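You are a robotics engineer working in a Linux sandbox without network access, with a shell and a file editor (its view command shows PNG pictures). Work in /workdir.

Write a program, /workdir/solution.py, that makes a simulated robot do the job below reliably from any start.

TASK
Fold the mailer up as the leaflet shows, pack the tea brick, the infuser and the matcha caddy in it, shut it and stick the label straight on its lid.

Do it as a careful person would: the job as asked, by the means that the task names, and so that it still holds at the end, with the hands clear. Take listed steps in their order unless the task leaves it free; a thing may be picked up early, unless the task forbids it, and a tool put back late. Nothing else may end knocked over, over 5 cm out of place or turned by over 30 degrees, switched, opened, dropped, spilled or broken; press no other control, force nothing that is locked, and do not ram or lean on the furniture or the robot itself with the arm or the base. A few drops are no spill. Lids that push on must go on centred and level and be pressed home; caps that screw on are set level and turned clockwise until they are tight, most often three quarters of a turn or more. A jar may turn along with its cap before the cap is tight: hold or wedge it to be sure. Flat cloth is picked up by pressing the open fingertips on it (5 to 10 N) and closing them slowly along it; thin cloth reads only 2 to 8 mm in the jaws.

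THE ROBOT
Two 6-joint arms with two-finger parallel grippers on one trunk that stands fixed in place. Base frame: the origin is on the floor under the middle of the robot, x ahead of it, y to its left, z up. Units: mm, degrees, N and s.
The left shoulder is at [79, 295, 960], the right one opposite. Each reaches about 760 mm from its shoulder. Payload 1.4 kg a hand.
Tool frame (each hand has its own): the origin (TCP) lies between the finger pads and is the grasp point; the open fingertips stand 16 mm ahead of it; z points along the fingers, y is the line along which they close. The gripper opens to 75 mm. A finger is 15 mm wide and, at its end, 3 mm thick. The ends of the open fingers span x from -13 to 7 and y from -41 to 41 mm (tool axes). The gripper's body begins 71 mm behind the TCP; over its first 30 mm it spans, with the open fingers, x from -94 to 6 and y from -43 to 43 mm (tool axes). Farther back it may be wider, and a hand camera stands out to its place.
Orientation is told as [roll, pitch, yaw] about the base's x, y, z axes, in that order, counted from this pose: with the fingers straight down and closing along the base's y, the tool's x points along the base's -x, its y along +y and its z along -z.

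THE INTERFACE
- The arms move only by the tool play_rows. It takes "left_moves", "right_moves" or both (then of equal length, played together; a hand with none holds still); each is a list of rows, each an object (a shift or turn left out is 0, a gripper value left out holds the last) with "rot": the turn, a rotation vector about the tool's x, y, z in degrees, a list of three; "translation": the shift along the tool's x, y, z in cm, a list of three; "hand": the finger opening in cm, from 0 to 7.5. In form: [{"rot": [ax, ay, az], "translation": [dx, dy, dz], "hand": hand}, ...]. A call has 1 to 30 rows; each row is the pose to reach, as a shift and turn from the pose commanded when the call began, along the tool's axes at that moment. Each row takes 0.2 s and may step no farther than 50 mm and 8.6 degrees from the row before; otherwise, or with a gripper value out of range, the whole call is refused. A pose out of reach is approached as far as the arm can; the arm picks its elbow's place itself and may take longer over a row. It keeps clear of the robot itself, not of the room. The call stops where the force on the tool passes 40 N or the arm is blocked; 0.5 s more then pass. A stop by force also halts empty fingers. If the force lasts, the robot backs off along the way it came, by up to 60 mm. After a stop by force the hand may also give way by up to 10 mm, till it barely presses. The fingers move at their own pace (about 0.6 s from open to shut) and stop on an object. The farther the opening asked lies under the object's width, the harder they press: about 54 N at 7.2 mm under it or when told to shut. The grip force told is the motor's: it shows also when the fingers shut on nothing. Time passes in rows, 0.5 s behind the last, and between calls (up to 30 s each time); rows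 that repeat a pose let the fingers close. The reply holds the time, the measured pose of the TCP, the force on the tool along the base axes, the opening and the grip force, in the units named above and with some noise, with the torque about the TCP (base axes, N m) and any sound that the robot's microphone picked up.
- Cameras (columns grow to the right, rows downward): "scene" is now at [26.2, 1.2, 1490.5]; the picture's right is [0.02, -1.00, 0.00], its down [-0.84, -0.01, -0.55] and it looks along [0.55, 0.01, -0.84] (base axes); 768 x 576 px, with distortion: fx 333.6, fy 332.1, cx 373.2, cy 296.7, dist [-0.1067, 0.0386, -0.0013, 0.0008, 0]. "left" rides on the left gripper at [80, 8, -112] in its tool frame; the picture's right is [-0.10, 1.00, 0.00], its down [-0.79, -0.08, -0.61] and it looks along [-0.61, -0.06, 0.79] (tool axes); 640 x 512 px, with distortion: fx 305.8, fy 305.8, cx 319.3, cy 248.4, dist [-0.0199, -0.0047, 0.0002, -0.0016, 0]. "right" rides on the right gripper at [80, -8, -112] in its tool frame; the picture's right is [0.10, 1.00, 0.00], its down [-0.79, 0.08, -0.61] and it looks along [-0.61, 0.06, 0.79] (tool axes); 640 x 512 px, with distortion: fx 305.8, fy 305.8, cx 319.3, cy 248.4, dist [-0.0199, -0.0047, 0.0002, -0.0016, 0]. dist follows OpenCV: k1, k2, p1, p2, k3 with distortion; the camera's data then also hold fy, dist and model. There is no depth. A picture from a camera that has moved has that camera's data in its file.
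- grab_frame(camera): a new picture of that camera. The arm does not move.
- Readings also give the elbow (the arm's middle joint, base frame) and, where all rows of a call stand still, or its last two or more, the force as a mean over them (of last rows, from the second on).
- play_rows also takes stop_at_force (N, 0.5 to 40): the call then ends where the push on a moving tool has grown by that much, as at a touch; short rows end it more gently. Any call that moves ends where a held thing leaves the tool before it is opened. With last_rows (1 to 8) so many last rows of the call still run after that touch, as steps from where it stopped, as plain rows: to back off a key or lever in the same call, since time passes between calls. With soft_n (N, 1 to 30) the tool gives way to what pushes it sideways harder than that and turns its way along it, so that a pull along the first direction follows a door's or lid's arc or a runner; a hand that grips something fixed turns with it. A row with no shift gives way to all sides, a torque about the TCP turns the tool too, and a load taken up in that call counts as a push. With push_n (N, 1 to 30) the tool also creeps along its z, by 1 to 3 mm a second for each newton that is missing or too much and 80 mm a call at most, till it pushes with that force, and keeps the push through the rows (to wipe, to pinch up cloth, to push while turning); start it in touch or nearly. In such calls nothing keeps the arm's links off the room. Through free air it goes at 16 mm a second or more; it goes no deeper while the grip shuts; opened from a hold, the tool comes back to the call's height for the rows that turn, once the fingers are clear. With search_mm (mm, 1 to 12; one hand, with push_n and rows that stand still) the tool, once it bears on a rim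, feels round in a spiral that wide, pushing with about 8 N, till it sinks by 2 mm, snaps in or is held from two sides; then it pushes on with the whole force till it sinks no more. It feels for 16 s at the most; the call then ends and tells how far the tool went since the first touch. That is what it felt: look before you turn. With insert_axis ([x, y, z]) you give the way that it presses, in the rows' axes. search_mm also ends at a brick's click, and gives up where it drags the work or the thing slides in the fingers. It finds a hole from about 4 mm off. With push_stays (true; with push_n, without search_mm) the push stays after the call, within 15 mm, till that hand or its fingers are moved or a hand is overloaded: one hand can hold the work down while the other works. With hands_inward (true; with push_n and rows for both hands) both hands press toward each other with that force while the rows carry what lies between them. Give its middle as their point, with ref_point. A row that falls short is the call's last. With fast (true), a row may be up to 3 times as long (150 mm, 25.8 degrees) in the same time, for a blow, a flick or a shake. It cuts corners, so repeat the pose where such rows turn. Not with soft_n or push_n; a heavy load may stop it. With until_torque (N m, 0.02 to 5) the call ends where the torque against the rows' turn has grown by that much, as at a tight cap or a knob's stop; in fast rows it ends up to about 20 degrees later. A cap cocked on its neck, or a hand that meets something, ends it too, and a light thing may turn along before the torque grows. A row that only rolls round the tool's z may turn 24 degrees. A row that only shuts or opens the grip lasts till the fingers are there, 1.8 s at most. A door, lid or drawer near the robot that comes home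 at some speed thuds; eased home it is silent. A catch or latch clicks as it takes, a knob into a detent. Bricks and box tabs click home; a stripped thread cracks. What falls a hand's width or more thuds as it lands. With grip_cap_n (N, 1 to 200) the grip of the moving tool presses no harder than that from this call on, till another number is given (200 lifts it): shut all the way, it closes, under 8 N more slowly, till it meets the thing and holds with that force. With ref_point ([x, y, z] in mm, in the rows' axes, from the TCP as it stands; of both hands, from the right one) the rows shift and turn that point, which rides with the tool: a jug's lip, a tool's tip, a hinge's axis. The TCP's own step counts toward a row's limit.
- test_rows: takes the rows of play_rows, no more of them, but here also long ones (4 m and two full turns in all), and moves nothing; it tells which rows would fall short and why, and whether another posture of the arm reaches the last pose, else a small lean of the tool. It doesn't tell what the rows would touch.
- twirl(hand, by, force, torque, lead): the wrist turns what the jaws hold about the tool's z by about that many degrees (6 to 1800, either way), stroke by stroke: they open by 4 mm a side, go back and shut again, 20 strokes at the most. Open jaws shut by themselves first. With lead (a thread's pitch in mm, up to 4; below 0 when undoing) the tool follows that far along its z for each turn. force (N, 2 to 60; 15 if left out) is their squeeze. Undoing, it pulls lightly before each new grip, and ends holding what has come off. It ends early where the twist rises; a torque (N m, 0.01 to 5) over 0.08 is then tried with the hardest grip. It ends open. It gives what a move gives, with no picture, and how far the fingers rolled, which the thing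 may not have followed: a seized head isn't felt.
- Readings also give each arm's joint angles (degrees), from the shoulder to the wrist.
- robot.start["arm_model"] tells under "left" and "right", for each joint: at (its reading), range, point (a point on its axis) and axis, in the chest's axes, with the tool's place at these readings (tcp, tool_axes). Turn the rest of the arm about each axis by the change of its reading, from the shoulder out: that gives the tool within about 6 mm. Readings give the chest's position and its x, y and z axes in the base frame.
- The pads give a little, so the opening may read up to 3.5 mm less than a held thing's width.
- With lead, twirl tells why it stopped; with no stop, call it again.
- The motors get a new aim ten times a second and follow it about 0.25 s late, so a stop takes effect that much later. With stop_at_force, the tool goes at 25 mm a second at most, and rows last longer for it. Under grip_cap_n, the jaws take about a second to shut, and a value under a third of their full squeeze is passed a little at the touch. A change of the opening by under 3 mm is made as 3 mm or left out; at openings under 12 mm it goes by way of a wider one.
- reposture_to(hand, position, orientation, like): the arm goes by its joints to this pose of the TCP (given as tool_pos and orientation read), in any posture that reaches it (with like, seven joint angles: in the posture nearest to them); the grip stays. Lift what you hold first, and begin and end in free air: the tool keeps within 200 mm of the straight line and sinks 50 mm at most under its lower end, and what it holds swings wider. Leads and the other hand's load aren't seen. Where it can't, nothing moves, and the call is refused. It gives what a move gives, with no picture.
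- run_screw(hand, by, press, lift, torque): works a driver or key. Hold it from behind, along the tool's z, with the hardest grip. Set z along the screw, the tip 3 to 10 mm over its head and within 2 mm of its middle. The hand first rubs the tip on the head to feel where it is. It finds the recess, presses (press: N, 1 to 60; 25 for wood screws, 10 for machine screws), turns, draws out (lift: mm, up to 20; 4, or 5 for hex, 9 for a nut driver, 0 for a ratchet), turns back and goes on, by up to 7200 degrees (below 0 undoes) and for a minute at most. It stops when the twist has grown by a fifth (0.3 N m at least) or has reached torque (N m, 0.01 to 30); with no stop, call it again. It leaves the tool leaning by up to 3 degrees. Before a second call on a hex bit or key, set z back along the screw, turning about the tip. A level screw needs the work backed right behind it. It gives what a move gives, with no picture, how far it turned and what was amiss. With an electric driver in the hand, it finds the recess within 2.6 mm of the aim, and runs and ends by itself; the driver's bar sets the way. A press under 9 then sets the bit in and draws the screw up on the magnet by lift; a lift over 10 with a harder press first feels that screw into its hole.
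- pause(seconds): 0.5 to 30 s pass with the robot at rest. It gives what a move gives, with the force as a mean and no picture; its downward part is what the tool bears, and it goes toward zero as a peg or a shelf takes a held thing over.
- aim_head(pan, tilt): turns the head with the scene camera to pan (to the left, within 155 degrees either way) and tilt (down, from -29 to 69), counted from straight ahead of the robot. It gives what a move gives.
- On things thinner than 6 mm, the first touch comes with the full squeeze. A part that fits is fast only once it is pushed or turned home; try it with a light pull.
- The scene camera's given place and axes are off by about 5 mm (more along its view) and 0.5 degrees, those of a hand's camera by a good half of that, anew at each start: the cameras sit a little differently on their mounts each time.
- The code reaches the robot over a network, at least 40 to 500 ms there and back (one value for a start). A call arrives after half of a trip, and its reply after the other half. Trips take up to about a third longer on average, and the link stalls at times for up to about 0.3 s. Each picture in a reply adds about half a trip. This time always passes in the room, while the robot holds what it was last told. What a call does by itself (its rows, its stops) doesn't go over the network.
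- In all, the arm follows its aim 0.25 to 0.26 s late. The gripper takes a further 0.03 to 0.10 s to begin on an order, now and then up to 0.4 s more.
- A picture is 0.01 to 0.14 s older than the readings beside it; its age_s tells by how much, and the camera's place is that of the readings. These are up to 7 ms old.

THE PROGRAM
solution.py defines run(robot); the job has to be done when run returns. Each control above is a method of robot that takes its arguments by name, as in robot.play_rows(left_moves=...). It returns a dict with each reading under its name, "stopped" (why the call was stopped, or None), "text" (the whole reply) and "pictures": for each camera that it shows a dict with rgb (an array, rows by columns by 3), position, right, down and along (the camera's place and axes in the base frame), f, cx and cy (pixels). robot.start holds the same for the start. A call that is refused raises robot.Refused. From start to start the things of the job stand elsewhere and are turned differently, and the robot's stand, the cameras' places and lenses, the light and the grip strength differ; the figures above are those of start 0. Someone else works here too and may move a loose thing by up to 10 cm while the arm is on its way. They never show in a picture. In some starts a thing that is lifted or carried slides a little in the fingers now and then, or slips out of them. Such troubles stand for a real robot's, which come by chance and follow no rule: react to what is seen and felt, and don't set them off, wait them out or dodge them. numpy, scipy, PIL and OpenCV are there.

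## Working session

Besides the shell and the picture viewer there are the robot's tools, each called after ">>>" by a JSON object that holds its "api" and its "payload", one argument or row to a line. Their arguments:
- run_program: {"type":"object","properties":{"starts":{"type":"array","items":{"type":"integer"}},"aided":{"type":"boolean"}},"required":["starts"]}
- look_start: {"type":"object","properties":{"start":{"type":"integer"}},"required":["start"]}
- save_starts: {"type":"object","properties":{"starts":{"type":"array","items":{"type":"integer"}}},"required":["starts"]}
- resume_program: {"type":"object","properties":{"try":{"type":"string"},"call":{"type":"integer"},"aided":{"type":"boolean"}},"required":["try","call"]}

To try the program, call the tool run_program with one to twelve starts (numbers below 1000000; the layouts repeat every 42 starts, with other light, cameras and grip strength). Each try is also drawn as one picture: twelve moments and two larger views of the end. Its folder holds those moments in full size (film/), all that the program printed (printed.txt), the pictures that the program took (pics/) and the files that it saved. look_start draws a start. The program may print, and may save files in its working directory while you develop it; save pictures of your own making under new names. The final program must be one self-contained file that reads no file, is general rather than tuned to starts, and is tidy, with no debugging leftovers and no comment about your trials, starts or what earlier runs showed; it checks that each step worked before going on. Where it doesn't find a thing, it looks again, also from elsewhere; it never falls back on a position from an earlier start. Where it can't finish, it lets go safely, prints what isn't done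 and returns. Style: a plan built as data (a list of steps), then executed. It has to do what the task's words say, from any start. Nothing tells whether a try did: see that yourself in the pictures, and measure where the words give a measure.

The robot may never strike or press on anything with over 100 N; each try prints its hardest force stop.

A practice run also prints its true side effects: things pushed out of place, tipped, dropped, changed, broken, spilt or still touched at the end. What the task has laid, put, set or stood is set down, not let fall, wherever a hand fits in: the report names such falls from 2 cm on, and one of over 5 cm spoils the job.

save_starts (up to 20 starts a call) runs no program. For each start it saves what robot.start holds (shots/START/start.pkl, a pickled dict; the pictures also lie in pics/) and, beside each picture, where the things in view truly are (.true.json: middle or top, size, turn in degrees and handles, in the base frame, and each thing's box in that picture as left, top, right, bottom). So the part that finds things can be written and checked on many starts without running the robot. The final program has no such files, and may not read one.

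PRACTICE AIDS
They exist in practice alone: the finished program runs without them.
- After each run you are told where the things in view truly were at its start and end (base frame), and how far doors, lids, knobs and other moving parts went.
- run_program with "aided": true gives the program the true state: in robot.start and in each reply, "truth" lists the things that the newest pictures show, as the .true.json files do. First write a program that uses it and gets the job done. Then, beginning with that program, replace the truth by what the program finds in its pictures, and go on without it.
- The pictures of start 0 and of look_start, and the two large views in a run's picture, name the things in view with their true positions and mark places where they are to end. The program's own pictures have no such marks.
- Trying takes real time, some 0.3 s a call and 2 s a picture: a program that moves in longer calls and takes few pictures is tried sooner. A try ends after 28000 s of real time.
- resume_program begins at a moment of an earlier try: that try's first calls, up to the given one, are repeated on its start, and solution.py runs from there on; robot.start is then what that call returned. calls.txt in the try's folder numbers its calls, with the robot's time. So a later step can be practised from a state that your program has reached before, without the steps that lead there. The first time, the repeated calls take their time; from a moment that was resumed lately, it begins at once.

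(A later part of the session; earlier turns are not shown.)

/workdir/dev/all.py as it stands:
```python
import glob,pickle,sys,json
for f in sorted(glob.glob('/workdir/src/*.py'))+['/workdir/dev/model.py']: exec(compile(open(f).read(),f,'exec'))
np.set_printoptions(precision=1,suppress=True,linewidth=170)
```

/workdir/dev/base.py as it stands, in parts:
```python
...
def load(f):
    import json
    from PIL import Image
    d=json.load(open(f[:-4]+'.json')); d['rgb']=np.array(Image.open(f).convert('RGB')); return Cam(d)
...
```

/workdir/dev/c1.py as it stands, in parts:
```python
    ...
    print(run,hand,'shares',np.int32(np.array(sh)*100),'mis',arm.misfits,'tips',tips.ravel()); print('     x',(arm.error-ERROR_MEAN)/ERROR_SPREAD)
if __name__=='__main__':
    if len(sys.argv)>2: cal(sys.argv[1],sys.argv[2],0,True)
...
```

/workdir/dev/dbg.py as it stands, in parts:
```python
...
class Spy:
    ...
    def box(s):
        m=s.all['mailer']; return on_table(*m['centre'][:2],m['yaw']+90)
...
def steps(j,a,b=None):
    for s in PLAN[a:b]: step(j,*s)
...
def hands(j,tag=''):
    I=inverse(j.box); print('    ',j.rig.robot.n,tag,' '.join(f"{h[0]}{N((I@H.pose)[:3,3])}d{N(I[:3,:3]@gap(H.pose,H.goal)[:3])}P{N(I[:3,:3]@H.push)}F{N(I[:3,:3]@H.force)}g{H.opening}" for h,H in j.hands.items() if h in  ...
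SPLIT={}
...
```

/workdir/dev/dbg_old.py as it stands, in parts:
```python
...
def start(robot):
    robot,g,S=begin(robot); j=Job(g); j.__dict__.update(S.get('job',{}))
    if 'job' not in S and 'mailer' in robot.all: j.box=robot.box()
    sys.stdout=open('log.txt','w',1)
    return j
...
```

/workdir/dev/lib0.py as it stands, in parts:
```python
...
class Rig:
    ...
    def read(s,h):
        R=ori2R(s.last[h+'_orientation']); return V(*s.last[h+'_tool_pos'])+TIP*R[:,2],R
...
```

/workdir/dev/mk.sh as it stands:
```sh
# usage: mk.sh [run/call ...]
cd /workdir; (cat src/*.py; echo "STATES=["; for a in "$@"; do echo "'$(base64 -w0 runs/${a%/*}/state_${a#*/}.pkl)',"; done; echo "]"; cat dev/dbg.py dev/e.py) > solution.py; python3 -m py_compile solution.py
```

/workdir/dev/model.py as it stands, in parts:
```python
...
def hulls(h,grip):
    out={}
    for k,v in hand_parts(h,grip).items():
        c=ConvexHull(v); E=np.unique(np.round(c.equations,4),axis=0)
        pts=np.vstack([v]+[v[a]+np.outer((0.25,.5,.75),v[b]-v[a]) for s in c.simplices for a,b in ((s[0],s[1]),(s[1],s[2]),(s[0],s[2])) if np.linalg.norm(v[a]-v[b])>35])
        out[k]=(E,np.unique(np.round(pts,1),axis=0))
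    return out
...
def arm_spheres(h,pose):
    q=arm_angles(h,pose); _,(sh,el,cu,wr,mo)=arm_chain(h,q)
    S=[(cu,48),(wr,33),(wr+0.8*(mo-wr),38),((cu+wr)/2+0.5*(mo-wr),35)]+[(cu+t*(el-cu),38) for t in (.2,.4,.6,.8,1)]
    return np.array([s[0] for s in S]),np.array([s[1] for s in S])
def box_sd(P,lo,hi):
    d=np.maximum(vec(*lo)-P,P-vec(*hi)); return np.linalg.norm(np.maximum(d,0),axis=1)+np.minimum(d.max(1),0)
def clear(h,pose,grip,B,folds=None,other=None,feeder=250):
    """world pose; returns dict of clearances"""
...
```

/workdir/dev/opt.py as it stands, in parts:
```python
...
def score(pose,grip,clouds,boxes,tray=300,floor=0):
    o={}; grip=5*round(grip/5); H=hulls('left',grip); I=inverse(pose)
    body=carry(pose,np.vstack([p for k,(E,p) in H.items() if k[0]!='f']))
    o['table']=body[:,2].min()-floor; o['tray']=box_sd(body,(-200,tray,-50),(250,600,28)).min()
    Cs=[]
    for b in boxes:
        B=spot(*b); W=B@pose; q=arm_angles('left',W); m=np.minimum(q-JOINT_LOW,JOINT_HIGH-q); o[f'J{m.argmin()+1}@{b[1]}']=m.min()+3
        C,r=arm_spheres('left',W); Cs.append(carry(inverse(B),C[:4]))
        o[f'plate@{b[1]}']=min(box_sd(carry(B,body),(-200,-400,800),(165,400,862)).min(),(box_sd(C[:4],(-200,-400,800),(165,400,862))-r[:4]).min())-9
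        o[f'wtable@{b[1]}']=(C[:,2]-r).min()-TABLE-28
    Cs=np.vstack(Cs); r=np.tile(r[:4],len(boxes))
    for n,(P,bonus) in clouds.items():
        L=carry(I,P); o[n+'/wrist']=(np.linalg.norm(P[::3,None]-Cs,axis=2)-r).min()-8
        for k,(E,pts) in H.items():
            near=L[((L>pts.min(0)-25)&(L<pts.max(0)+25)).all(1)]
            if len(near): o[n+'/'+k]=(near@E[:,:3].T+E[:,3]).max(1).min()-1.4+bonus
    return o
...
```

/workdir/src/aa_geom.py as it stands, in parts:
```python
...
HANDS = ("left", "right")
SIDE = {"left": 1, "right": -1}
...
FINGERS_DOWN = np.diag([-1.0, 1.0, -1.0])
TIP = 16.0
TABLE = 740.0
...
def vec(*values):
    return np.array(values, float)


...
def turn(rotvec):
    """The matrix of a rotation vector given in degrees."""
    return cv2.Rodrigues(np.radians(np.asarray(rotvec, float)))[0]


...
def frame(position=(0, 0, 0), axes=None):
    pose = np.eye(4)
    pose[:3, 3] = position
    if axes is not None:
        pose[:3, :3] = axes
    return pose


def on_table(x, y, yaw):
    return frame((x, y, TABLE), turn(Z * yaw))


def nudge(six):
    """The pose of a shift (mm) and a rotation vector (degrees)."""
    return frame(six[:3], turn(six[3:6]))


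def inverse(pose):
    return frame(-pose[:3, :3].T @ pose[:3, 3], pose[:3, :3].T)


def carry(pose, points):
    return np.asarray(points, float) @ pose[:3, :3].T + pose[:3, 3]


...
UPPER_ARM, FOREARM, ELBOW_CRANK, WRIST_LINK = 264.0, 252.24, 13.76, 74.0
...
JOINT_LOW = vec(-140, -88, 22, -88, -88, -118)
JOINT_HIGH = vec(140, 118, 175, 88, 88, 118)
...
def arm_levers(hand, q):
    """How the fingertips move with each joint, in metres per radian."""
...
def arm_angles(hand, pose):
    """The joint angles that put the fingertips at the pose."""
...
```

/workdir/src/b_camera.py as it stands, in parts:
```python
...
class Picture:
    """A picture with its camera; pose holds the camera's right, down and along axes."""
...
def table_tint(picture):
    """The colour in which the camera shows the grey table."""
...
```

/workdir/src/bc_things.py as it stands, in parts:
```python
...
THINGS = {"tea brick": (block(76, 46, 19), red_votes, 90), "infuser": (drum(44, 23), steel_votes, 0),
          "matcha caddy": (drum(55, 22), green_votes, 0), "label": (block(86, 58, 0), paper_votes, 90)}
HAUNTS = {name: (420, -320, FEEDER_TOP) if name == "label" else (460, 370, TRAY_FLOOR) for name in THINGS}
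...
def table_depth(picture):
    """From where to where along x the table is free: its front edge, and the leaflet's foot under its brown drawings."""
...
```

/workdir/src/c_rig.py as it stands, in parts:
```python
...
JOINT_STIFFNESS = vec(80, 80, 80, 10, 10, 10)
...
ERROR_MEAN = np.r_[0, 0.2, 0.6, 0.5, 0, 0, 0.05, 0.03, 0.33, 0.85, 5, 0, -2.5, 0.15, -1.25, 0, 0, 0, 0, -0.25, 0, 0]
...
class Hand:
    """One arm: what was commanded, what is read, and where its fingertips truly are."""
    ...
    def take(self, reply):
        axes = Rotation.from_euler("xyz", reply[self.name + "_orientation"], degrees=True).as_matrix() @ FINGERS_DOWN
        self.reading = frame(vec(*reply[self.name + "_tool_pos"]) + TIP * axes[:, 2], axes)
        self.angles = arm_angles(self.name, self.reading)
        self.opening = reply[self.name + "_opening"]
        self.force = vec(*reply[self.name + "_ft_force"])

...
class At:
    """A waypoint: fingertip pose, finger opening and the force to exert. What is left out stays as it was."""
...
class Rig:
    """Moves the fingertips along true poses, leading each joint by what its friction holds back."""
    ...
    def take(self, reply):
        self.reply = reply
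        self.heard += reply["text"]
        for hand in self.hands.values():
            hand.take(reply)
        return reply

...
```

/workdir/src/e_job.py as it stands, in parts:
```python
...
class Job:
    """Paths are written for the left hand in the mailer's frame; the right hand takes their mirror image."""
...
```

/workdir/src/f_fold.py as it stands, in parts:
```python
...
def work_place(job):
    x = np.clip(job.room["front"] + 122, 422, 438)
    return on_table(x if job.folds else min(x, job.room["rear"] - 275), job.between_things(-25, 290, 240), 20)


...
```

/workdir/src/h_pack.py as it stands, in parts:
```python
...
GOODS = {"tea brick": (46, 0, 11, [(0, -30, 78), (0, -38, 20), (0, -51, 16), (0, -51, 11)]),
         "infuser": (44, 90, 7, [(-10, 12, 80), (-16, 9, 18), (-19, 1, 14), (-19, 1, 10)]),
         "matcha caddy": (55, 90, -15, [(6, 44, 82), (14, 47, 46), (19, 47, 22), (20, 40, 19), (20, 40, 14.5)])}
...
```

View /workdir/runs/096_start6/film.png

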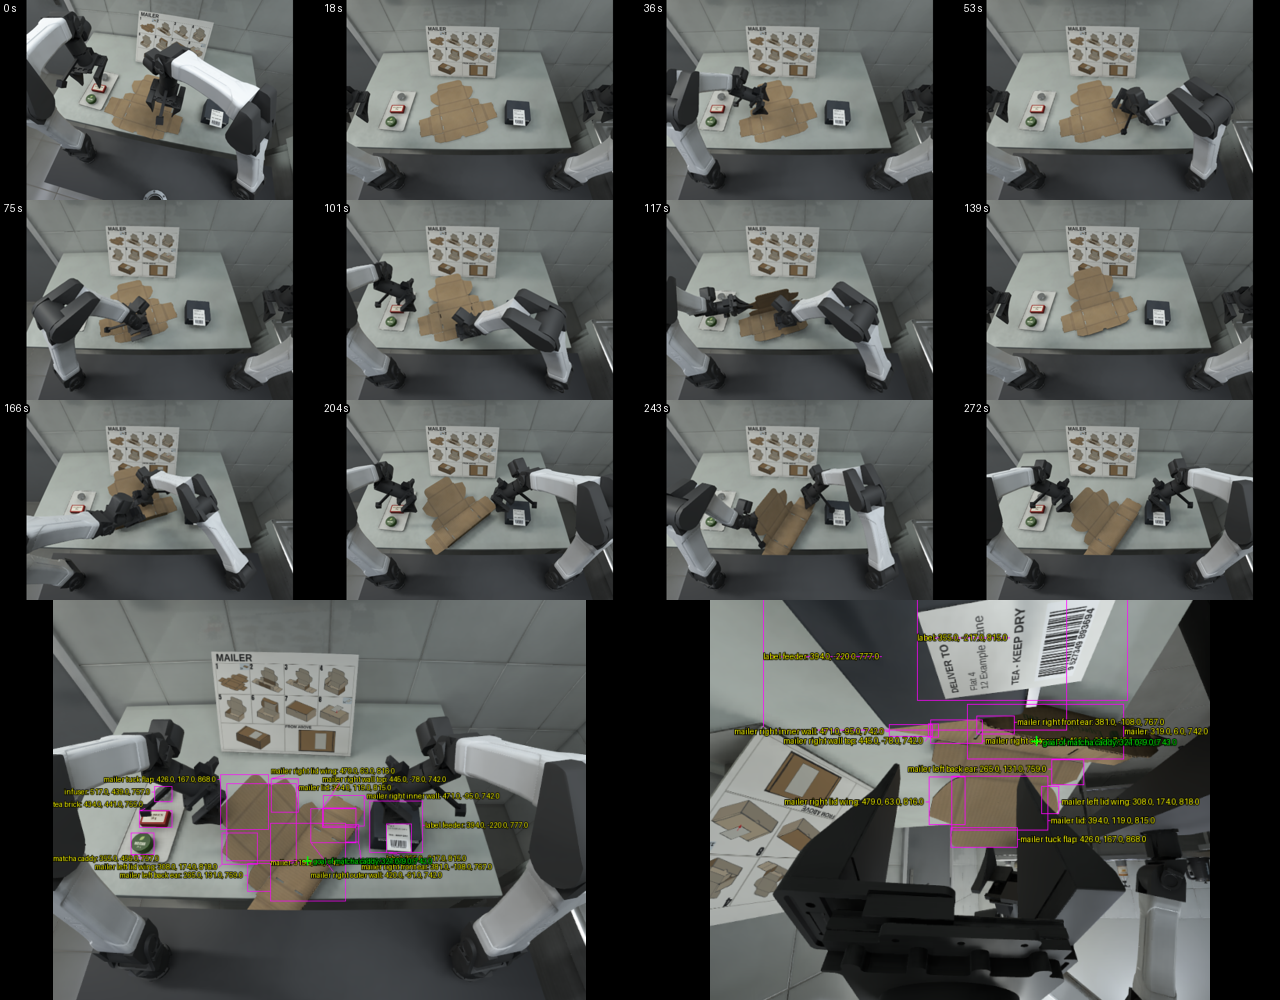

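```bash
cd /workdir && ls shots | tr '\n' ' '; cat > dev/rooms.py <<'E'
exec(open('/workdir/dev/data.py').read())
def things(k):
    T={}
    for f in glob.glob(f'/workdir/shots/{k}/pics/*.true.json'): T.update({t['name']:t for t in json.load(open(f))['things']})
    return T
def rect(t):
    a,b=t['size'][:2]; return carry(frame(t['centre'],turn(Z*t['yaw'])),[(a/2,b/2,0),(-a/2,b/2,0),(-a/2,-b/2,0),(a/2,-b/2,0)])[:,:2]
out={}
for k in range(20):
    T={}
    for kk in (k+84,k+42,k): T.update(things(kk))
    S=pickle.load(open(f'/workdir/shots/{k}/start.pkl','rb')); p=Picture(S['pictures']['scene']); p.rgb/=table_tint(p)
    fr,re_=table_depth(p); f=rect(T['label feeder']); t=rect(T['order tray']); m=T['mailer']
    room=dict(front=fr,rear=re_,left=min(T[n]['centre'][1] for n in GOODS if n in T),right=f[:,1].max())
    out[k]=dict(room=room,T=T,feeder=f,tray=t)
    j=Job.__new__(Job); j.room=room; j.folds={}; a=work_place(j)[:2,3]; j.folds={1:1}; b=work_place(j)[0,3]
    print(k,{a:int(b) for a,b in room.items()},'box',np.int32(m['centre'][:2]),int(m['yaw']+90),'feeder x',int(f[:,0].min()),int(f[:,0].max()),'yaw',int(T['label feeder']['yaw']+90),'tray y',int(t[:,1].min()),'work',np.int32(a),int(b))
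pickle.dump(out,open('/workdir/dev/rooms.pkl','wb'))
E
python3 dev/rooms.py; sed -n '/wings_in/,$p' runs/096_start4/log.txt | cut -c1-220
```

```text
0 1 10 11 12 127 128 13 130 134 136 14 141 15 16 17 18 19 2 3 4 43 44 46 5 50 52 57 6 7 8 85 86 88 9 92 94 99 [282] t=584 wings_in
  291 sight (99,79,70) (396,25,0) d(8,1,0) l=47/43 t=59? lw=96 rw=96 lo=90 ro=91/90 
[291] t=613 tuck_in
  304 sight (96,91,94) (423,61,-18) d(7,1,0) l=49/47 t=59 lw=96/94 rw=92/95 lo=90 ro=93/90 
[304] t=638 tuck_in
  317 sight (99,91,93) (433,63,-23) d(7,1,0) l=50 t=58 lw=96/94 rw=92/95 lo=90 ro=94/90 
[317] t=665 tuck_in
  330 sight (99,94,95) (443,63,-27) d(7,1,0) l=50/49 t=58 lw=97/94 rw=92/95 lo=90 ro=93/90 
STOP 330 given upTraceback (most recent call last):
  File "/workdir/dev/rooms.py", line 13, in <module>
    fr,re_=table_depth(p); f=rect(T['label feeder']); t=rect(T['order tray']); m=T['mailer']
                                  ~^^^^^^^^^^^^^^^^
KeyError: 'label feeder'
```

```bash
cd /workdir && python3 - <<'E'
s=open('dev/rooms.py').read()
s=s.replace("    for kk in (k+84,k+42,k): T.update(things(kk))\n","    for f in glob.glob(f'/workdir/runs/0[89]*_start{k}/state_5.pkl'): T.update(pickle.load(open(f,'rb'))['all'])\n    for kk in (k+126,k+84,k+42,k): T.update(things(kk))\n    if 'label feeder' not in T or 'order tray' not in T or 'mailer' not in T: print(k,'incomplete'); continue\n")
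open('dev/rooms.py','w').write(s)
E
python3 dev/rooms.py; python3 - <<'E'
import pickle,glob,numpy as np
for f in sorted(glob.glob('/workdir/runs/0[89][69]_*/state_5.pkl')):
    S=pickle.load(open(f,'rb')); print(f.split('/')[-2],{k:int(v) for k,v in S['job']['room'].items()})
E
```

```text
0 {'front': 330, 'rear': 771, 'left': 348, 'right': -242} box [475  54] -7 feeder x 419 586 yaw -39 tray y 263 work [438  -2] 438
1 {'front': 258, 'rear': 695, 'left': 338, 'right': -278} box [392 -33] 1 feeder x 436 559 yaw -2 tray y 250 work [420 -25] 422
2 {'front': 310, 'rear': 787, 'left': 281, 'right': -307} box [456 -72] -17 feeder x 495 628 yaw -8 tray y 194 work [432 -25] 432
3 {'front': 194, 'rear': 659, 'left': 267, 'right': -324} box [284 -55] 19 feeder x 274 403 yaw 6 tray y 186 work [384 -25] 422
4 {'front': 322, 'rear': 779, 'left': 316, 'right': -246} box [442 -27] -5 feeder x 402 565 yaw 32 tray y 234 work [438  -6] 438
5 {'front': 194, 'rear': 699, 'left': 354, 'right': -206} box [302  72] -30 feeder x 317 482 yaw -36 tray y 269 work [422  33] 422
6 {'front': 226, 'rear': 835, 'left': 439, 'right': -155} box [332 151] -6 feeder x 330 459 yaw -5 tray y 361 work [422  84] 422
7 {'front': 318, 'rear': 767, 'left': 416, 'right': -182} box [458  55] -21 feeder x 476 633 yaw -25 tray y 336 work [438  57] 438
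8 {'front': 274, 'rear': 743, 'left': 429, 'right': -137} box [405  65] 15 feeder x 422 569 yaw 16 tray y 349 work [422 102] 422
9 {'front': 266, 'rear': 759, 'left': 334, 'right': -251} box [401  38] 3 feeder x 374 533 yaw -27 tray y 249 work [422 -11] 422
10 {'front': 266, 'rear': 735, 'left': 296, 'right': -235} box [396 -19] -14 feeder x 355 512 yaw 25 tray y 240 work [422   4] 422
11 {'front': 314, 'rear': 803, 'left': 387, 'right': -207} box [457  84] -11 feeder x 452 573 yaw 1 tray y 304 work [436  32] 436
12 incomplete
13 incomplete
14 {'front': 226, 'rear': 679, 'left': 228, 'right': -355} box [ 350 -131] 1 feeder x 332 459 yaw -4 tray y 136 work [404 -62] 422
15 {'front': 270, 'rear': 735, 'left': 353, 'right': -180} box [384  51] -3 feeder x 370 521 yaw -20 tray y 261 work [422  59] 422
16 incomplete
17 incomplete
18 incomplete
19 incomplete
089_start0 {'front': 330, 'rear': 771, 'left': 353, 'right': -232}
089_start14 {'front': 222, 'rear': 667, 'left': 232, 'right': -344}
089_start3 {'front': 194, 'rear': 655, 'left': 265, 'right': -324}
089_start5 {'front': 190, 'rear': 659, 'left': 351, 'right': -206}
089_start6 {'front': 226, 'rear': 671, 'left': 437, 'right': -152}
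089_start9 {'front': 270, 'rear': 735, 'left': 330, 'right': -252}
096_start1 {'front': 258, 'rear': 699, 'left': 325, 'right': -287}
096_start10 {'front': 266, 'rear': 727, 'left': 290, 'right': -238}
096_start11 {'front': 314, 'rear': 775, 'left': 376, 'right': -215}
096_start2 {'front': 314, 'rear': 787, 'left': 274, 'right': -311}
096_start4 {'front': 322, 'rear': 783, 'left': 310, 'right': -246}
096_start6 {'front': 226, 'rear': 671, 'left': 437, 'right': -152}
096_start7 {'front': 318, 'rear': 763, 'left': 417, 'right': -177}
096_start8 {'front': 270, 'rear': 735, 'left': 425, 'right': -134}
```

```bash
cd /workdir && cat > dev/dry.py <<'E'
# dry run on a perfect robot: python3 dev/dry.py first last [layouts]
exec(open('/workdir/dev/data.py').read())
import traceback
from multiprocessing import Pool
ROOMS=pickle.load(open('/workdir/dev/rooms.pkl','rb')); ERROR_MEAN[:]=0
class Fake:
    class Refused(Exception): pass
    def __init__(s):
        s.p={h:frame((270,480*SIDE[h],940),FINGERS_DOWN) for h in HANDS}; s.g={h:75. for h in HANDS}; s.start=s.reply()
    def reply(s):
        r=dict(text='click',stopped=None,t=0)
        for h in HANDS:
            r[h+'_tool_pos']=(s.p[h]@frame(-TIP*Z))[:3,3]; r[h+'_orientation']=Rotation.from_matrix(s.p[h][:3,:3]@FINGERS_DOWN).as_euler('xyz',degrees=True)
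            r[h+'_opening']=max(s.g[h],2.); r[h+'_ft_force']=(0,0,20)
        return r
W={}; ROWS=[0]
def note(k,v): W[k]=min(W.get(k,999),v)
def fake_play(g,rows,options):
    f=g.robot; n=len(next(iter(rows.values()))); ROWS[0]+=n+4
    st=[x for x in traceback.extract_stack() if '/src/' in x.filename and x.name not in('move','braced','steer','bear')]; w=f'{st[-1].name}:{st[-1].lineno}'
    F=R['T']['label feeder']; FI=inverse(frame(F['centre'],turn(Z*F['yaw']))); fs=vec(*F['size'])/2
    for i in range(n):
        for h,some in rows.items(): f.p[h],f.g[h]=some[i].pose,some[i].grip
        if i%3 and i<n-1: continue
        for h,some in rows.items():
            p=f.p[h]; q=arm_angles(h,p); m=np.minimum(q-JOINT_LOW,JOINT_HIGH-q); note((w,h[0],f'J{m.argmin()+1}'),m.min()+3)
            Lv=arm_levers(h,q); s=np.degrees(Lv.T@some[i].push/JOINT_STIFFNESS)
            if np.linalg.norm(some[i].push)>8: note((w,h[0],'stretch'),(q[2]-ELBOW_CRANK)-40)
            note((w,h[0],f'strain{np.abs(s).argmax()+1}'),18-np.abs(s).max())
            H=hulls(h,round(f.g[h])); body=carry(p,np.vstack([x for k,(E,x) in H.items() if k[0]!='f'])); C,r=arm_spheres(h,p)
            P=np.vstack([body,C[:4]]); r4=np.r_[np.zeros(len(body)),r[:4]]
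            note((w,h[0],'table'),(P[:,2]-r4).min()-TABLE); note((w,h[0],'plate'),(box_sd(P,(-200,-400,800),(165,400,862))-r4).min()-9)
            note((w,h[0],'feeder'),(box_sd(carry(FI,P),-fs,fs)-r4).min())
            if STEP<13:
                for k in GOODS:
                    if k in R['T']: c=R['T'][k]['centre']; note((w,h[0],'goods'),(box_sd(P,(c[0]-30,c[1]-30,700),(c[0]+30,c[1]+30,770))-r4).min())
    g.take(f.reply())
    for h,some in rows.items():
        H=g.hands[h]; H.aim=H.angles; H.grip=some[-1].grip; H.push=some[-1].push; H.command=f.p[h]
    return n,False
Rig.play=fake_play; Rig.swing=lambda g,h,pose:fake_play(g,{h:[At(pose,g.hands[h].grip,0)]},{})
Hand.goal=Hand.pose=property(lambda s:J.rig.robot.p[s.name])
def fake_sight(j,*a): j.folds={**j.folds,**j.expected}; j.expected={}
Job.sight=fake_sight; require=lambda *a:None; Rig.look=lambda g,c:None
seek_mailer=lambda p,box,folds:(box@nudge(OFF),1); seek_thing=lambda p,name,*a:(J.places[name],1)
OFF=np.zeros(6)
def layout(k):
    global J,R,STEP
    R=ROOMS[k]; J=Job(Rig(Fake())); T=R['T']; m=T['mailer']; J.box=on_table(*m['centre'][:2],m['yaw']+90); J.room=R['room']; out={}
    for n in THINGS:
        t=T.get(n) or T['label feeder' if n=='label' else 'order tray']; J.places[n]=frame((*t['centre'][:2],HAUNTS[n][2]),turn(Z*((t.get('yaw',0)+90*(n!='label' or n not in T)+90)%180-90)))
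    for STEP,(title,action,check,*args) in enumerate(PLAN[:B]):
        W.clear(); ROWS[0]=0; action(J,*args); fake_sight(J)
        if action is prise_front: J.box=J.box@nudge((12,0,0,0,0,-2))
        if STEP>=A: out[STEP]=(ROWS[0],dict(W))
    return out
def nop(*a): pass
PLAN=[(t,nop if a in(survey,calibrate) else a,*r) for t,a,*r in PLAN]
if __name__=='__main__':
    A,B=map(int,sys.argv[1:3]); ks=[int(k) for k in sys.argv[3:]] or list(ROOMS)
    res=Pool(8).map(layout,ks)
    for s in range(A,B):
        agg={}
        for k,o in zip(ks,res):
            for key,v in o[s][1].items():
                if v<8: agg.setdefault(key,[]).append((round(v),k))
        print(s,PLAN[s][1].__name__,f'{res[0][s][0]/5:.0f}s')
        for key,l in agg.items(): print('    ',*key,' '.join(f"{(18-v if key[2].startswith('strain') else v+40 if key[2]=='stretch' else v-3 if key[2][0]=='J' else v)}@{k}" for v,k in sorted(l)[:6]),f'+{len(l)-6}'*(len(l)>6))
E
nproc; time python3 dev/dry.py 1 23
```

```text
2
1 slide_blank 13s
     slide_blank:56 r feeder -10@8 2@10 4@4 
2 nop 0s
3 nop 0s
4 prise_front 23s
     prise_front:98 l stretch 40@2 42@4 43@0 43@14 46@1 
     prise_front:98 l strain5 12@3 12@14 11@0 11@1 11@2 11@4 +2
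     prise_front:98 l strain4 13@8 12@6 11@7 11@11 11@15 10@5 
5 lift_lid 28s
6 slide_blank 13s
7 crease_front 30s
     hold:83 r stretch 35@8 42@6 42@7 
     crease_front:139 r stretch 35@8 42@6 42@7 
     crease_front:140 r stretch 35@8 42@6 42@7 
     let_go:88 r stretch 35@8 42@6 42@7 
     crease_front:139 r strain4 10@8 
8 slide_blank 0s
9 crease_back 39s
     crease_back:154 l strain4 22@1 22@2 22@3 22@4 22@9 22@14 +8
     crease_back:155 l strain4 16@0 16@1 16@2 16@3 16@4 16@9 +8
     hold:83 r feeder -1@6 4@5 
     let_go:88 r feeder -1@6 4@5 
10 fold_side 65s
     roll_side:73 l goods 6@14 
11 fold_side 64s
     roll_side:72 r feeder 8@6 
12 lean_lid_back 21s
13 pack 18s
14 pack 17s
15 pack 19s
16 fold_wing 39s
17 fold_wing 38s
18 fold_tuck 23s
19 wings_in 25s
20 tuck_in 22s
21 press_lid 10s
22 stick_label 37s
     take_label:26 r J6 -25@2 -24@6 -16@1 -14@9 -8@15 -3@14 +1
     take_label:27 r J6 -27@2 -23@6 -18@1 -13@9 -8@15 -6@14 +1
     take_label:28 r J6 -28@2 -19@1 -17@6 -9@9 -6@14 -3@15 
     take_label:29 r J6 -27@2 -21@6 -18@1 -11@9 -6@14 -5@15 
     take_label:31 r J6 -30@2 -21@1 -20@6 -11@9 -8@14 -5@15 
     stick_label:47 r J6 -61@14 -43@1 -42@2 2@6 
real	0m11.486s
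user	0m21.940s
sys	0m0.268s
```

```bash
cd /workdir && sed -i "s/90\*(n!='label' or n not in T)/90*(n=='label' or n not in T)/" dev/dry.py && python3 dev/dry.py 22 23; cat > dev/e.py <<'E'
ATTEMPTS=1
def go(j):
    n=j.rig.robot.n; SPLIT['cams']=('scene',)
    if n==90: SPLIT['crease_back']=4; steps(j,9,10)
    elif n==291: SPLIT['tuck_in']=3; SPLIT['cams']=('scene','left'); steps(j,20,21)
    elif n==46: del SPLIT['cams']; SHOW.discard('right'); SPLIT['prise']=2; steps(j,4,5)
E
sh dev/mk.sh 096_start6/90 096_start4/291 096_start8/46
```

```text
22 stick_label 37s
```

>>> {"api": "resume_program", "payload": {
  "try": "096_start6",
  "call": 90,
  "aided": true
}}

```text
start 6: the program ran to its end; ended at 226 s after 72 calls; force stops 0; side effects: none; picture: runs/097_start6/film.png
truly, at the start (base frame, mm): mailer middle [332.0, 151.0, 741.0], turned -96.0 degrees; tea brick middle [434.0, 441.0, 755.0], turned -90.0 degrees; mailer inside top [336.0, 151.0, 743.0], turned -96.0 degrees; infuser middle [517.0, 439.0, 757.0], turned -94.0 degrees; matcha caddy middle [355.0, 456.0, 757.0], turned -94.0 degrees; label middle [355.0, -217.0, 815.0], turned -95.0 degrees; mailer right front ear middle [239.0, 46.0, 741.0], turned to -0.0 degrees (shut 90.0, open 0.0); mailer right outer wall middle [319.0, 31.0, 741.0], turned to -0.0 degrees (shut 90.0, open 0.0); mailer right wall top middle [316.0, 0.0, 741.0], turned to 0.0 degrees (shut 90.0, open 0.0); mailer right inner wall middle [313.0, -30.0, 741.0], turned to 0.0 degrees (shut 90.0, open 0.0); mailer front wall middle [249.0, 160.0, 741.0], turned to 0.0 degrees (shut 90.0, open 0.0); mailer right back ear middle [401.0, 29.0, 741.0], turned to 0.0 degrees (shut 90.0, open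 0.0); mailer left inner wall middle [350.0, 332.0, 741.0], turned to 0.0 degrees (shut 90.0, open 0.0); mailer left wall top middle [347.0, 302.0, 741.0], turned to 0.0 degrees (shut 90.0, open 0.0); mailer left outer wall middle [344.0, 271.0, 741.0], turned to -0.0 degrees (shut 90.0, open 0.0); mailer left front ear middle [262.0, 273.0, 741.0], turned to -0.0 degrees (shut 90.0, open 0.0)
truly, at the end (base frame, mm): mailer middle [356.0, 59.0, 742.0], turned -46.0 degrees; tea brick middle [434.0, 441.0, 755.0], turned -90.0 degrees; mailer inside top [359.0, 61.0, 743.0], turned -46.0 degrees; infuser middle [517.0, 439.0, 757.0], turned -94.0 degrees; matcha caddy middle [355.0, 456.0, 757.0], turned -94.0 degrees; label middle [355.0, -217.0, 815.0], turned -95.0 degrees; mailer left lid wing middle [382.0, 224.0, 819.0], turned to 6.1 degrees (shut 90.0, open 0.0); label feeder middle [394.0, -220.0, 777.0], turned -95.0 degrees; mailer tuck flap middle [494.0, 190.0, 871.0], turned to -0.0 degrees (shut 90.0, open 0.0); mailer right front ear middle [392.0, -66.0, 767.0], turned to -0.9 degrees (shut 90.0, open 0.0); mailer lid middle [453.0, 151.0, 817.0], turned to 0.9 degrees (shut 90.0, open 0.0); mailer left back ear middle [331.0, 193.0, 760.0], turned to 0.3 degrees (shut 90.0, open 0.0); mailer right inner wall middle [482.0, -73.0, 742.0], turned to 1.3 degrees (shut 90.0, open 0.0); mailer right wall top middle [461.0, -51.0, 742.0], turned to 0.0 degrees (shut 90.0, open 0.0); mailer right outer wall middle [440.0, -29.0, 742.0], turned to -0.0 degrees (shut 90.0, open 0.0); mailer back wall middle [411.0, 111.0, 761.0], turned to 43.4 degrees (shut 90.0, open 0.0)
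truly, parts that move: mailer right front ear turns from 90 (shut) to 0 (open) degrees: -0 at the start, -8.1 to 1.1 on the way, -0.9 at the end; mailer right outer wall turns from 90 (shut) to 0 (open) degrees: -0 at the start, -9 to 2.4 on the way, -0 at the end; mailer right wall top turns from 90 (shut) to 0 (open) degrees: 0 at the start, 0 to 4.9 on the way, 0 at the end; mailer right inner wall turns from 90 (shut) to 0 (open) degrees: 0 at the start, 0 to 2.8 on the way, 1.3 at the end; mailer front wall turns from 90 (shut) to 0 (open) degrees: 0 at the start, 0 to 139.2 on the way, 79.3 at the end; mailer right back ear turns from 90 (shut) to 0 (open) degrees: 0 at the start, -1.8 to 0.1 on the way, -1.4 at the end; mailer left inner wall turns from 90 (shut) to 0 (open) degrees: 0 at the start, 0 to 0 on the way, 0 at the end; mailer left wall top turns from 90 (shut) to 0 (open) degrees: 0 at the start, 0 to 0.1 on the way, 0.1 at the end
```

>>> {"api": "resume_program", "payload": {
  "try": "096_start8",
  "call": 46,
  "aided": true
}}

```text
start 8: the program ran to its end; ended at 115 s after 47 calls; force stops 0; side effects: none; picture: runs/098_start8/film.png
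truly, at the start (base frame, mm): mailer middle [405.0, 65.0, 741.0], turned -75.0 degrees; tea brick middle [510.0, 440.0, 755.0], turned 99.0 degrees; mailer inside top [409.0, 66.0, 743.0], turned -75.0 degrees; infuser middle [427.0, 429.0, 757.0], turned 95.0 degrees; matcha caddy middle [590.0, 438.0, 757.0], turned 95.0 degrees; label middle [457.0, -222.0, 815.0], turned -74.0 degrees; mailer left inner wall middle [357.0, 241.0, 741.0], turned to 0.0 degrees (shut 90.0, open 0.0); order tray middle [505.0, 436.0, 744.0], turned 95.0 degrees; mailer left wall top middle [365.0, 212.0, 741.0], turned to 0.0 degrees (shut 90.0, open 0.0); mailer left outer wall middle [373.0, 182.0, 741.0], turned to -0.0 degrees (shut 90.0, open 0.0); label feeder middle [496.0, -211.0, 777.0], turned -74.0 degrees; mailer left back ear middle [454.0, 197.0, 741.0], turned to 0.0 degrees (shut 90.0, open 0.0); mailer left front ear middle [296.0, 154.0, 741.0], turned to -0.0 degrees (shut 90.0, open 0.0); mailer left lid wing middle [538.0, 207.0, 741.0], turned to 0.0 degrees (shut 90.0, open 0.0); mailer right inner wall middle [453.0, -110.0, 741.0], turned to 0.0 degrees (shut 90.0, open 0.0); mailer right front ear middle [357.0, -66.0, 741.0], turned to -0.0 degrees (shut 90.0, open 0.0)
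truly, at the end (base frame, mm): mailer middle [429.0, 106.0, 742.0], turned -71.0 degrees; tea brick middle [510.0, 440.0, 755.0], turned 99.0 degrees; mailer inside top [432.0, 107.0, 743.0], turned -71.0 degrees; infuser middle [427.0, 429.0, 757.0], turned 95.0 degrees; matcha caddy middle [590.0, 438.0, 757.0], turned 95.0 degrees; label middle [457.0, -222.0, 815.0], turned -74.0 degrees; mailer left inner wall middle [370.0, 278.0, 742.0], turned to 0.0 degrees (shut 90.0, open 0.0); mailer left wall top middle [379.0, 249.0, 742.0], turned to 0.1 degrees (shut 90.0, open 0.0); mailer right front ear middle [390.0, -29.0, 750.0], turned to 0.0 degrees (shut 90.0, open 0.0); mailer left outer wall middle [389.0, 220.0, 742.0], turned to 0.1 degrees (shut 90.0, open 0.0); mailer right inner wall middle [488.0, -67.0, 742.0], turned to -0.0 degrees (shut 90.0, open 0.0); mailer left back ear middle [469.0, 240.0, 742.0], turned to 0.1 degrees (shut 90.0, open 0.0); mailer right wall top middle [478.0, -38.0, 742.0], turned to 0.1 degrees (shut 90.0, open 0.0); label feeder middle [496.0, -211.0, 777.0], turned -74.0 degrees; mailer right outer wall middle [468.0, -9.0, 742.0], turned to 0.4 degrees (shut 90.0, open 0.0); mailer left front ear middle [316.0, 188.0, 750.0], turned to 0.0 degrees (shut 90.0, open 0.0)
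truly, parts that move: mailer left inner wall turns from 90 (shut) to 0 (open) degrees: 0 at the start, 0 to 0.1 on the way, 0 at the end; mailer left wall top turns from 90 (shut) to 0 (open) degrees: 0 at the start, 0 to 0.1 on the way, 0.1 at the end; mailer left outer wall turns from 90 (shut) to 0 (open) degrees: -0 at the start, -0 to 0.4 on the way, 0.1 at the end; mailer left back ear turns from 90 (shut) to 0 (open) degrees: 0 at the start, 0 to 0.1 on the way, 0.1 at the end; mailer left front ear turns from 90 (shut) to 0 (open) degrees: -0 at the start, -0 to -0 on the way, 0 at the end; mailer left lid wing turns from 90 (shut) to 0 (open) degrees: 0 at the start, 0 to 0.1 on the way, 0.1 at the end; mailer right inner wall turns from 90 (shut) to 0 (open) degrees: 0 at the start, 0 to 0 on the way, -0 at the end; mailer right front ear turns from 90 (shut) to 0 (open) degrees: -0 at the start, -0 to -0 on the way, 0 at the end
```

```bash
cd /workdir; ls -ld --time-style=full-iso runs/09[78]*; cat runs/097*/log.txt runs/098*/log.txt | cut -c1-200
```

```text
drwxr-xr-x 4 agent agent 4096 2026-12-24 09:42:53.578354375 +0000 runs/097_start6
drwxr-xr-x 4 agent agent 4096 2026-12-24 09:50:07.646334882 +0000 runs/098_start8
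[90] t=171 crease_back
     92  l(39,196,122)d(-3,1,-4)F(-4,0,0)g74.8 r(-72,-175,117)d(-1,1,-2)F(-2,0,1)g0.0 f=80 b=42 lw=9 box(-7,-1,0)
     94  l(39,196,122)d(-3,1,-4)F(-4,-1,0)g74.8 r(-55,-168,111)d(0,2,0)F(-7,2,0)g0.0 f=80 b=42 lw=9 box(-7,-1,0)
     96  l(39,196,122)d(-3,1,-4)F(-5,0,-1)g74.8 r(-13,-146,31)d(1,-2,-1)F(-4,-2,2)g0.0 f=80 b=41 lw=9 box(-7,-1,0)
     98  l(39,196,122)d(-3,1,-4)F(-4,0,-1)g74.8 r(-7,-140,11)d(3,-2,7)F(-1,-2,10)g0.0 f=80 b=41 lw=9 box(-7,-1,0)
     100  l(39,196,121)d(-3,1,-5)F(-4,0,0)g74.8 r(-9,-152,1)d(1,-14,-3)F(9,1,23)g0.0 f=80 b=41 lw=9 box(-7,-1,0)
     102  l(82,186,102)d(0,-1,-1)F(-7,-1,0)g0.0 r(-9,-152,1)d(1,-14,-3)F(9,0,22)g0.0 f=80 b=41 lw=9 box(-7,-2,0)
     104  l(121,180,79)d(0,0,-2)F(-5,-2,0)g0.0 r(-9,-152,1)d(1,-14,-3)F(9,0,22)g0.0 f=80 b=41 lw=8 box(-7,-2,0)
     106  l(160,172,60)d(-1,-1,1)F(-6,-2,2)g0.0 r(-9,-152,1)d(1,-14,-3)F(9,1,22)g0.0 f=80 b=42 lw=8 box(-7,-2,0)
     108  l(169,101,52)d(-2,1,-1)F(-6,1,2)g0.0 r(-9,-152,1)d(1,-14,-3)F(10,0,21)g0.0 f=80 b=42 lw=8 box(-7,-2,0)
     110  l(126,77,104)d(-3,2,1)F(-2,0,-1)g0.0 r(-9,-152,1)d(1,-14,-3)F(9,0,22)g0.0 f=80 b=57 lw=11 rt=4 box(-7,-2,0)
     112  l(66,57,125)d(4,2,0)F(6,2,-2)g0.0 r(-9,-151,1)d(1,-13,-3)F(9,0,22)g0.0 f=79 b=80 lw=8 rt=5 box(-15,-5,3)
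     114  l(14,55,81)d(-3,0,-2)F(-2,1,2)g0.0 r(-10,-151,1)d(1,-13,-2)F(10,2,21)g0.0 f=79 b=74 l=4 lw=8 box(-57,-25,20)
     116  l(5,69,18)d(-23,14,-6)F(-3,5,7)g0.0 r(-9,-151,1)d(1,-13,-3)F(9,0,21)g0.0 f=79 b=64 lw=9 box(-66,-32,24)
     118  l(5,70,19)d(-23,15,-6)F(-3,6,6)g0.0 r(-10,-151,1)d(1,-13,-3)F(9,1,21)g0.0 f=79 b=64 lw=9 box(-66,-32,24)
     120  l(1,70,18)d(-27,15,-7)F(3,4,6)g0.0 r(-10,-151,1)d(1,-13,-3)F(9,0,21)g0.0 f=79 b=64 l=4 lw=10 box(-66,-32,24)
     122  l(-4,71,16)d(-32,16,-8)F(1,2,9)g0.0 r(-10,-151,1)d(1,-13,-3)F(8,0,20)g0.0 f=79 b=65 l=5 lw=10 box(-66,-32,24)
     124  l(-10,74,14)d(-38,19,-10)F(0,3,12)g0.0 r(-10,-151,1)d(1,-13,-3)F(8,1,21)g0.0 f=79 b=65 l=5 lw=10 ro=-4 box(-66,-32,24)
     126  l(-16,76,12)d(-44,21,-12)F(3,3,13)g0.0 r(-10,-151,1)d(1,-13,-3)F(9,1,21)g0.0 f=79 b=66 l=6 lw=10 ro=-6 rt=3 box(-66,-32,24)
     128  l(-25,79,10)d(-53,24,-14)F(3,2,12)g0.0 r(-10,-151,1)d(1,-13,-3)F(8,0,22)g0.0 f=79 b=68 l=7 lw=8 ro=-9 rt=4 box(-66,-33,24)
     130  l(-24,78,11)d(-53,23,-14)F(3,2,10)g0.0 r(-10,-151,1)d(1,-13,-3)F(8,1,21)g0.0 f=79 b=68 l=7 lw=8 ro=-9 rt=4 box(-66,-33,24)
     132  l(-24,78,11)d(-52,23,-14)F(3,2,10)g0.0 r(-10,-151,1)d(1,-13,-3)F(8,1,21)g0.0 f=79 b=67 l=7 lw=8 ro=-8 rt=4 box(-66,-33,24)
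     134  l(-24,78,11)d(-53,23,-14)F(4,3,11)g0.0 r(-10,-151,1)d(1,-13,-3)F(7,1,22)g0.0 f=79 b=67 l=7 lw=8 ro=-8 rt=4 box(-66,-33,24)
     136  l(-24,78,11)d(-53,23,-14)F(3,3,10)g0.0 r(-10,-151,1)d(0,-13,-3)F(8,0,22)g0.0 f=79 b=67 l=7 lw=8 ro=-8 rt=4 box(-66,-33,24)
     138  l(-24,78,11)d(-53,23,-14)F(2,3,10)g0.0 r(-10,-151,1)d(0,-13,-3)F(8,0,22)g0.0 f=79 b=67 l=7 lw=8 ro=-8 rt=4 box(-66,-33,25)
     140  l(-24,78,11)d(-53,23,-14)F(4,3,9)g0.0 r(-10,-151,1)d(0,-13,-3)F(7,0,22)g0.0 f=79 b=67 l=7 lw=8 ro=-7 rt=4 box(-67,-33,25)
     142  l(16,57,38)d(-4,2,-7)F(2,-2,-3)g0.0 r(-10,-151,1)d(0,-13,-3)F(6,0,22)g0.0 f=79 b=63 l=3 lw=6 box(-67,-33,25)
     144  l(90,73,81)d(2,-2,-4)F(-6,0,1)g0.0 r(-10,-151,1)d(0,-13,-3)F(8,1,21)g0.0 f=79 b=48 lw=6 box(-67,-33,25)
     146  l(108,171,112)d(-2,0,-1)F(6,0,-2)g0.0 r(-10,-151,1)d(0,-13,-3)F(8,1,22)g0.0 f=79 b=44 lw=6 box(-67,-33,25)
     148  l(108,171,112)d(-2,1,-1)F(4,0,-1)g0.0 r(-7,-144,7)d(4,-6,4)F(6,0,9)g0.0 f=79 b=44 lw=6 box(-68,-32,25)
     150  l(108,171,112)d(-2,1,-1)F(4,0,-1)g0.0 r(-21,-154,75)d(1,-1,1)F(2,1,-2)g0.0 f=79 b=44 lw=6 box(-68,-32,25)
     152  l(108,171,112)d(-2,1,-1)F(3,0,-1)g0.0 r(-56,-235,113)d(-1,3,0)F(6,-1,-2)g0.0 f=79 b=43 lw=6 box(-68,-32,25)
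  156 sight (19,10,15) (390,83,32) d(34,24,-12) f=55/79 b=78/43 l=-9/1 lw=11/6 
  162 sight (77,77,96) (362,61,44) d(6,2,0) b=46/43 f=83/79 lbe=-1 rbe=-7? l=-2/1 lw=5 
STOP 162 given up
[46] t=66 prise_front
     47  l(-31,337,177)d(-1,0,2)P(0,0,0)F(3,0,2)g74.8
     48  l(-42,268,150)d(-1,0,0)P(0,0,0)F(3,0,1)g74.8
     49  l(-52,199,123)d(-1,-1,-2)P(0,0,0)F(0,1,2)g74.8
     50  l(-63,129,98)d(-2,-2,-2)P(0,0,0)F(0,2,0)g74.8
     51  l(-73,61,73)d(-2,-1,-2)P(0,0,0)F(-3,3,0)g74.8
     52  l(-75,27,36)d(0,-1,-1)P(0,0,0)F(1,-1,2)g74.8
     53  l(-76,30,7)d(0,2,-2)P(0,0,0)F(-2,2,2)g74.8
     54  l(-77,29,4)d(-1,1,1)P(0,0,0)F(0,2,5)g74.8
     55  l(-76,30,2)d(-1,2,0)P(0,0,-8)F(0,0,13)g74.6
     56  l(-77,31,2)d(-1,3,-1)P(0,0,-16)F(-1,0,19)g74.6
     57  l(-78,33,0)d(-3,5,-2)P(0,0,-22)F(0,1,26)g74.6
     58  l(-77,31,1)d(-2,3,-1)P(0,0,-22)F(-4,2,26)g70.4
     59  l(-77,31,1)d(-3,3,-1)P(0,0,-22)F(-5,0,23)g70.4
     60  l(-77,31,1)d(-5,3,-1)P(0,0,-22)F(-4,2,24)g70.4
     61  l(-76,31,6)d(-4,3,-1)P(0,0,-22)F(-7,1,23)g70.0
     62  l(-74,31,8)d(-4,3,-1)P(0,0,-22)F(-6,1,24)g69.3
     63  l(-74,31,8)d(-4,3,-1)P(0,0,-22)F(-7,0,24)g69.3
     64  l(-74,31,8)d(-4,3,-1)P(0,0,-22)F(-7,0,24)g69.3
     65  l(-72,31,13)d(-3,3,-1)P(0,0,-22)F(-6,1,22)g68.4
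     66  l(-70,31,15)d(-2,3,-1)P(0,0,-22)F(-6,1,25)g67.1
     67  l(-70,31,15)d(-2,3,-1)P(0,0,-22)F(-7,0,24)g67.1
     68  l(-70,31,15)d(-2,3,-1)P(0,0,-22)F(-6,0,23)g67.1
     69  l(-70,31,15)d(-2,3,-1)P(0,0,-22)F(-7,0,23)g67.1
     70  l(-69,31,17)d(-3,3,0)P(0,0,-22)F(-4,1,23)g65.3
     71  l(-73,31,18)d(-9,3,-2)P(0,0,-22)F(-5,1,23)g53.9
     72  l(-72,32,18)d(-10,4,-3)P(0,0,-22)F(-6,0,20)g51.5
     73  l(-72,32,18)d(-10,4,-3)P(0,0,-22)F(-5,0,21)g51.5
     74  l(-72,32,18)d(-10,4,-3)P(0,0,-22)F(-5,0,20)g51.5
     75  l(-72,32,18)d(-10,4,-3)P(0,0,-22)F(-4,0,21)g51.5
     76  l(-72,32,18)d(-10,4,-3)P(0,0,-22)F(-6,0,22)g51.5
     77  l(-72,32,18)d(-10,4,-3)P(0,0,-22)F(-5,0,21)g51.5
     78  l(-72,32,18)d(-10,4,-3)P(0,0,-22)F(-5,0,22)g51.5
     79  l(-72,32,18)d(-10,4,-3)P(0,0,-22)F(-5,-1,20)g51.5
     80  l(-74,32,16)d(-10,4,-1)P(0,0,-15)F(1,-2,13)g51.5
     81  l(-78,32,12)d(-10,4,0)P(0,0,-8)F(1,-2,9)g51.5
     82  l(-81,32,17)d(-14,4,5)P(0,0,-3)F(-3,1,4)g74.8
     83  l(-81,31,17)d(-14,3,5)P(0,0,0)F(-4,1,2)g74.8
     84  l(-81,31,17)d(-14,3,5)P(0,0,0)F(-2,0,2)g74.8
     85  l(-81,31,17)d(-13,3,5)P(0,0,0)F(-2,0,2)g74.8
     86  l(-77,38,59)d(-2,0,0)P(0,0,0)F(3,-4,0)g75.0
     87  l(-89,65,94)d(-1,1,2)P(0,0,0)F(2,-4,-1)g75.0
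     88  l(-105,107,113)d(0,0,1)P(0,0,0)F(4,-3,0)g75.0
     89  l(-113,128,123)d(-1,0,1)P(0,0,0)F(4,-2,0)g75.0
  93 sight (79,87,82) (432,107,19) d(3,1,0) f=18 
[93] t=114 END
```

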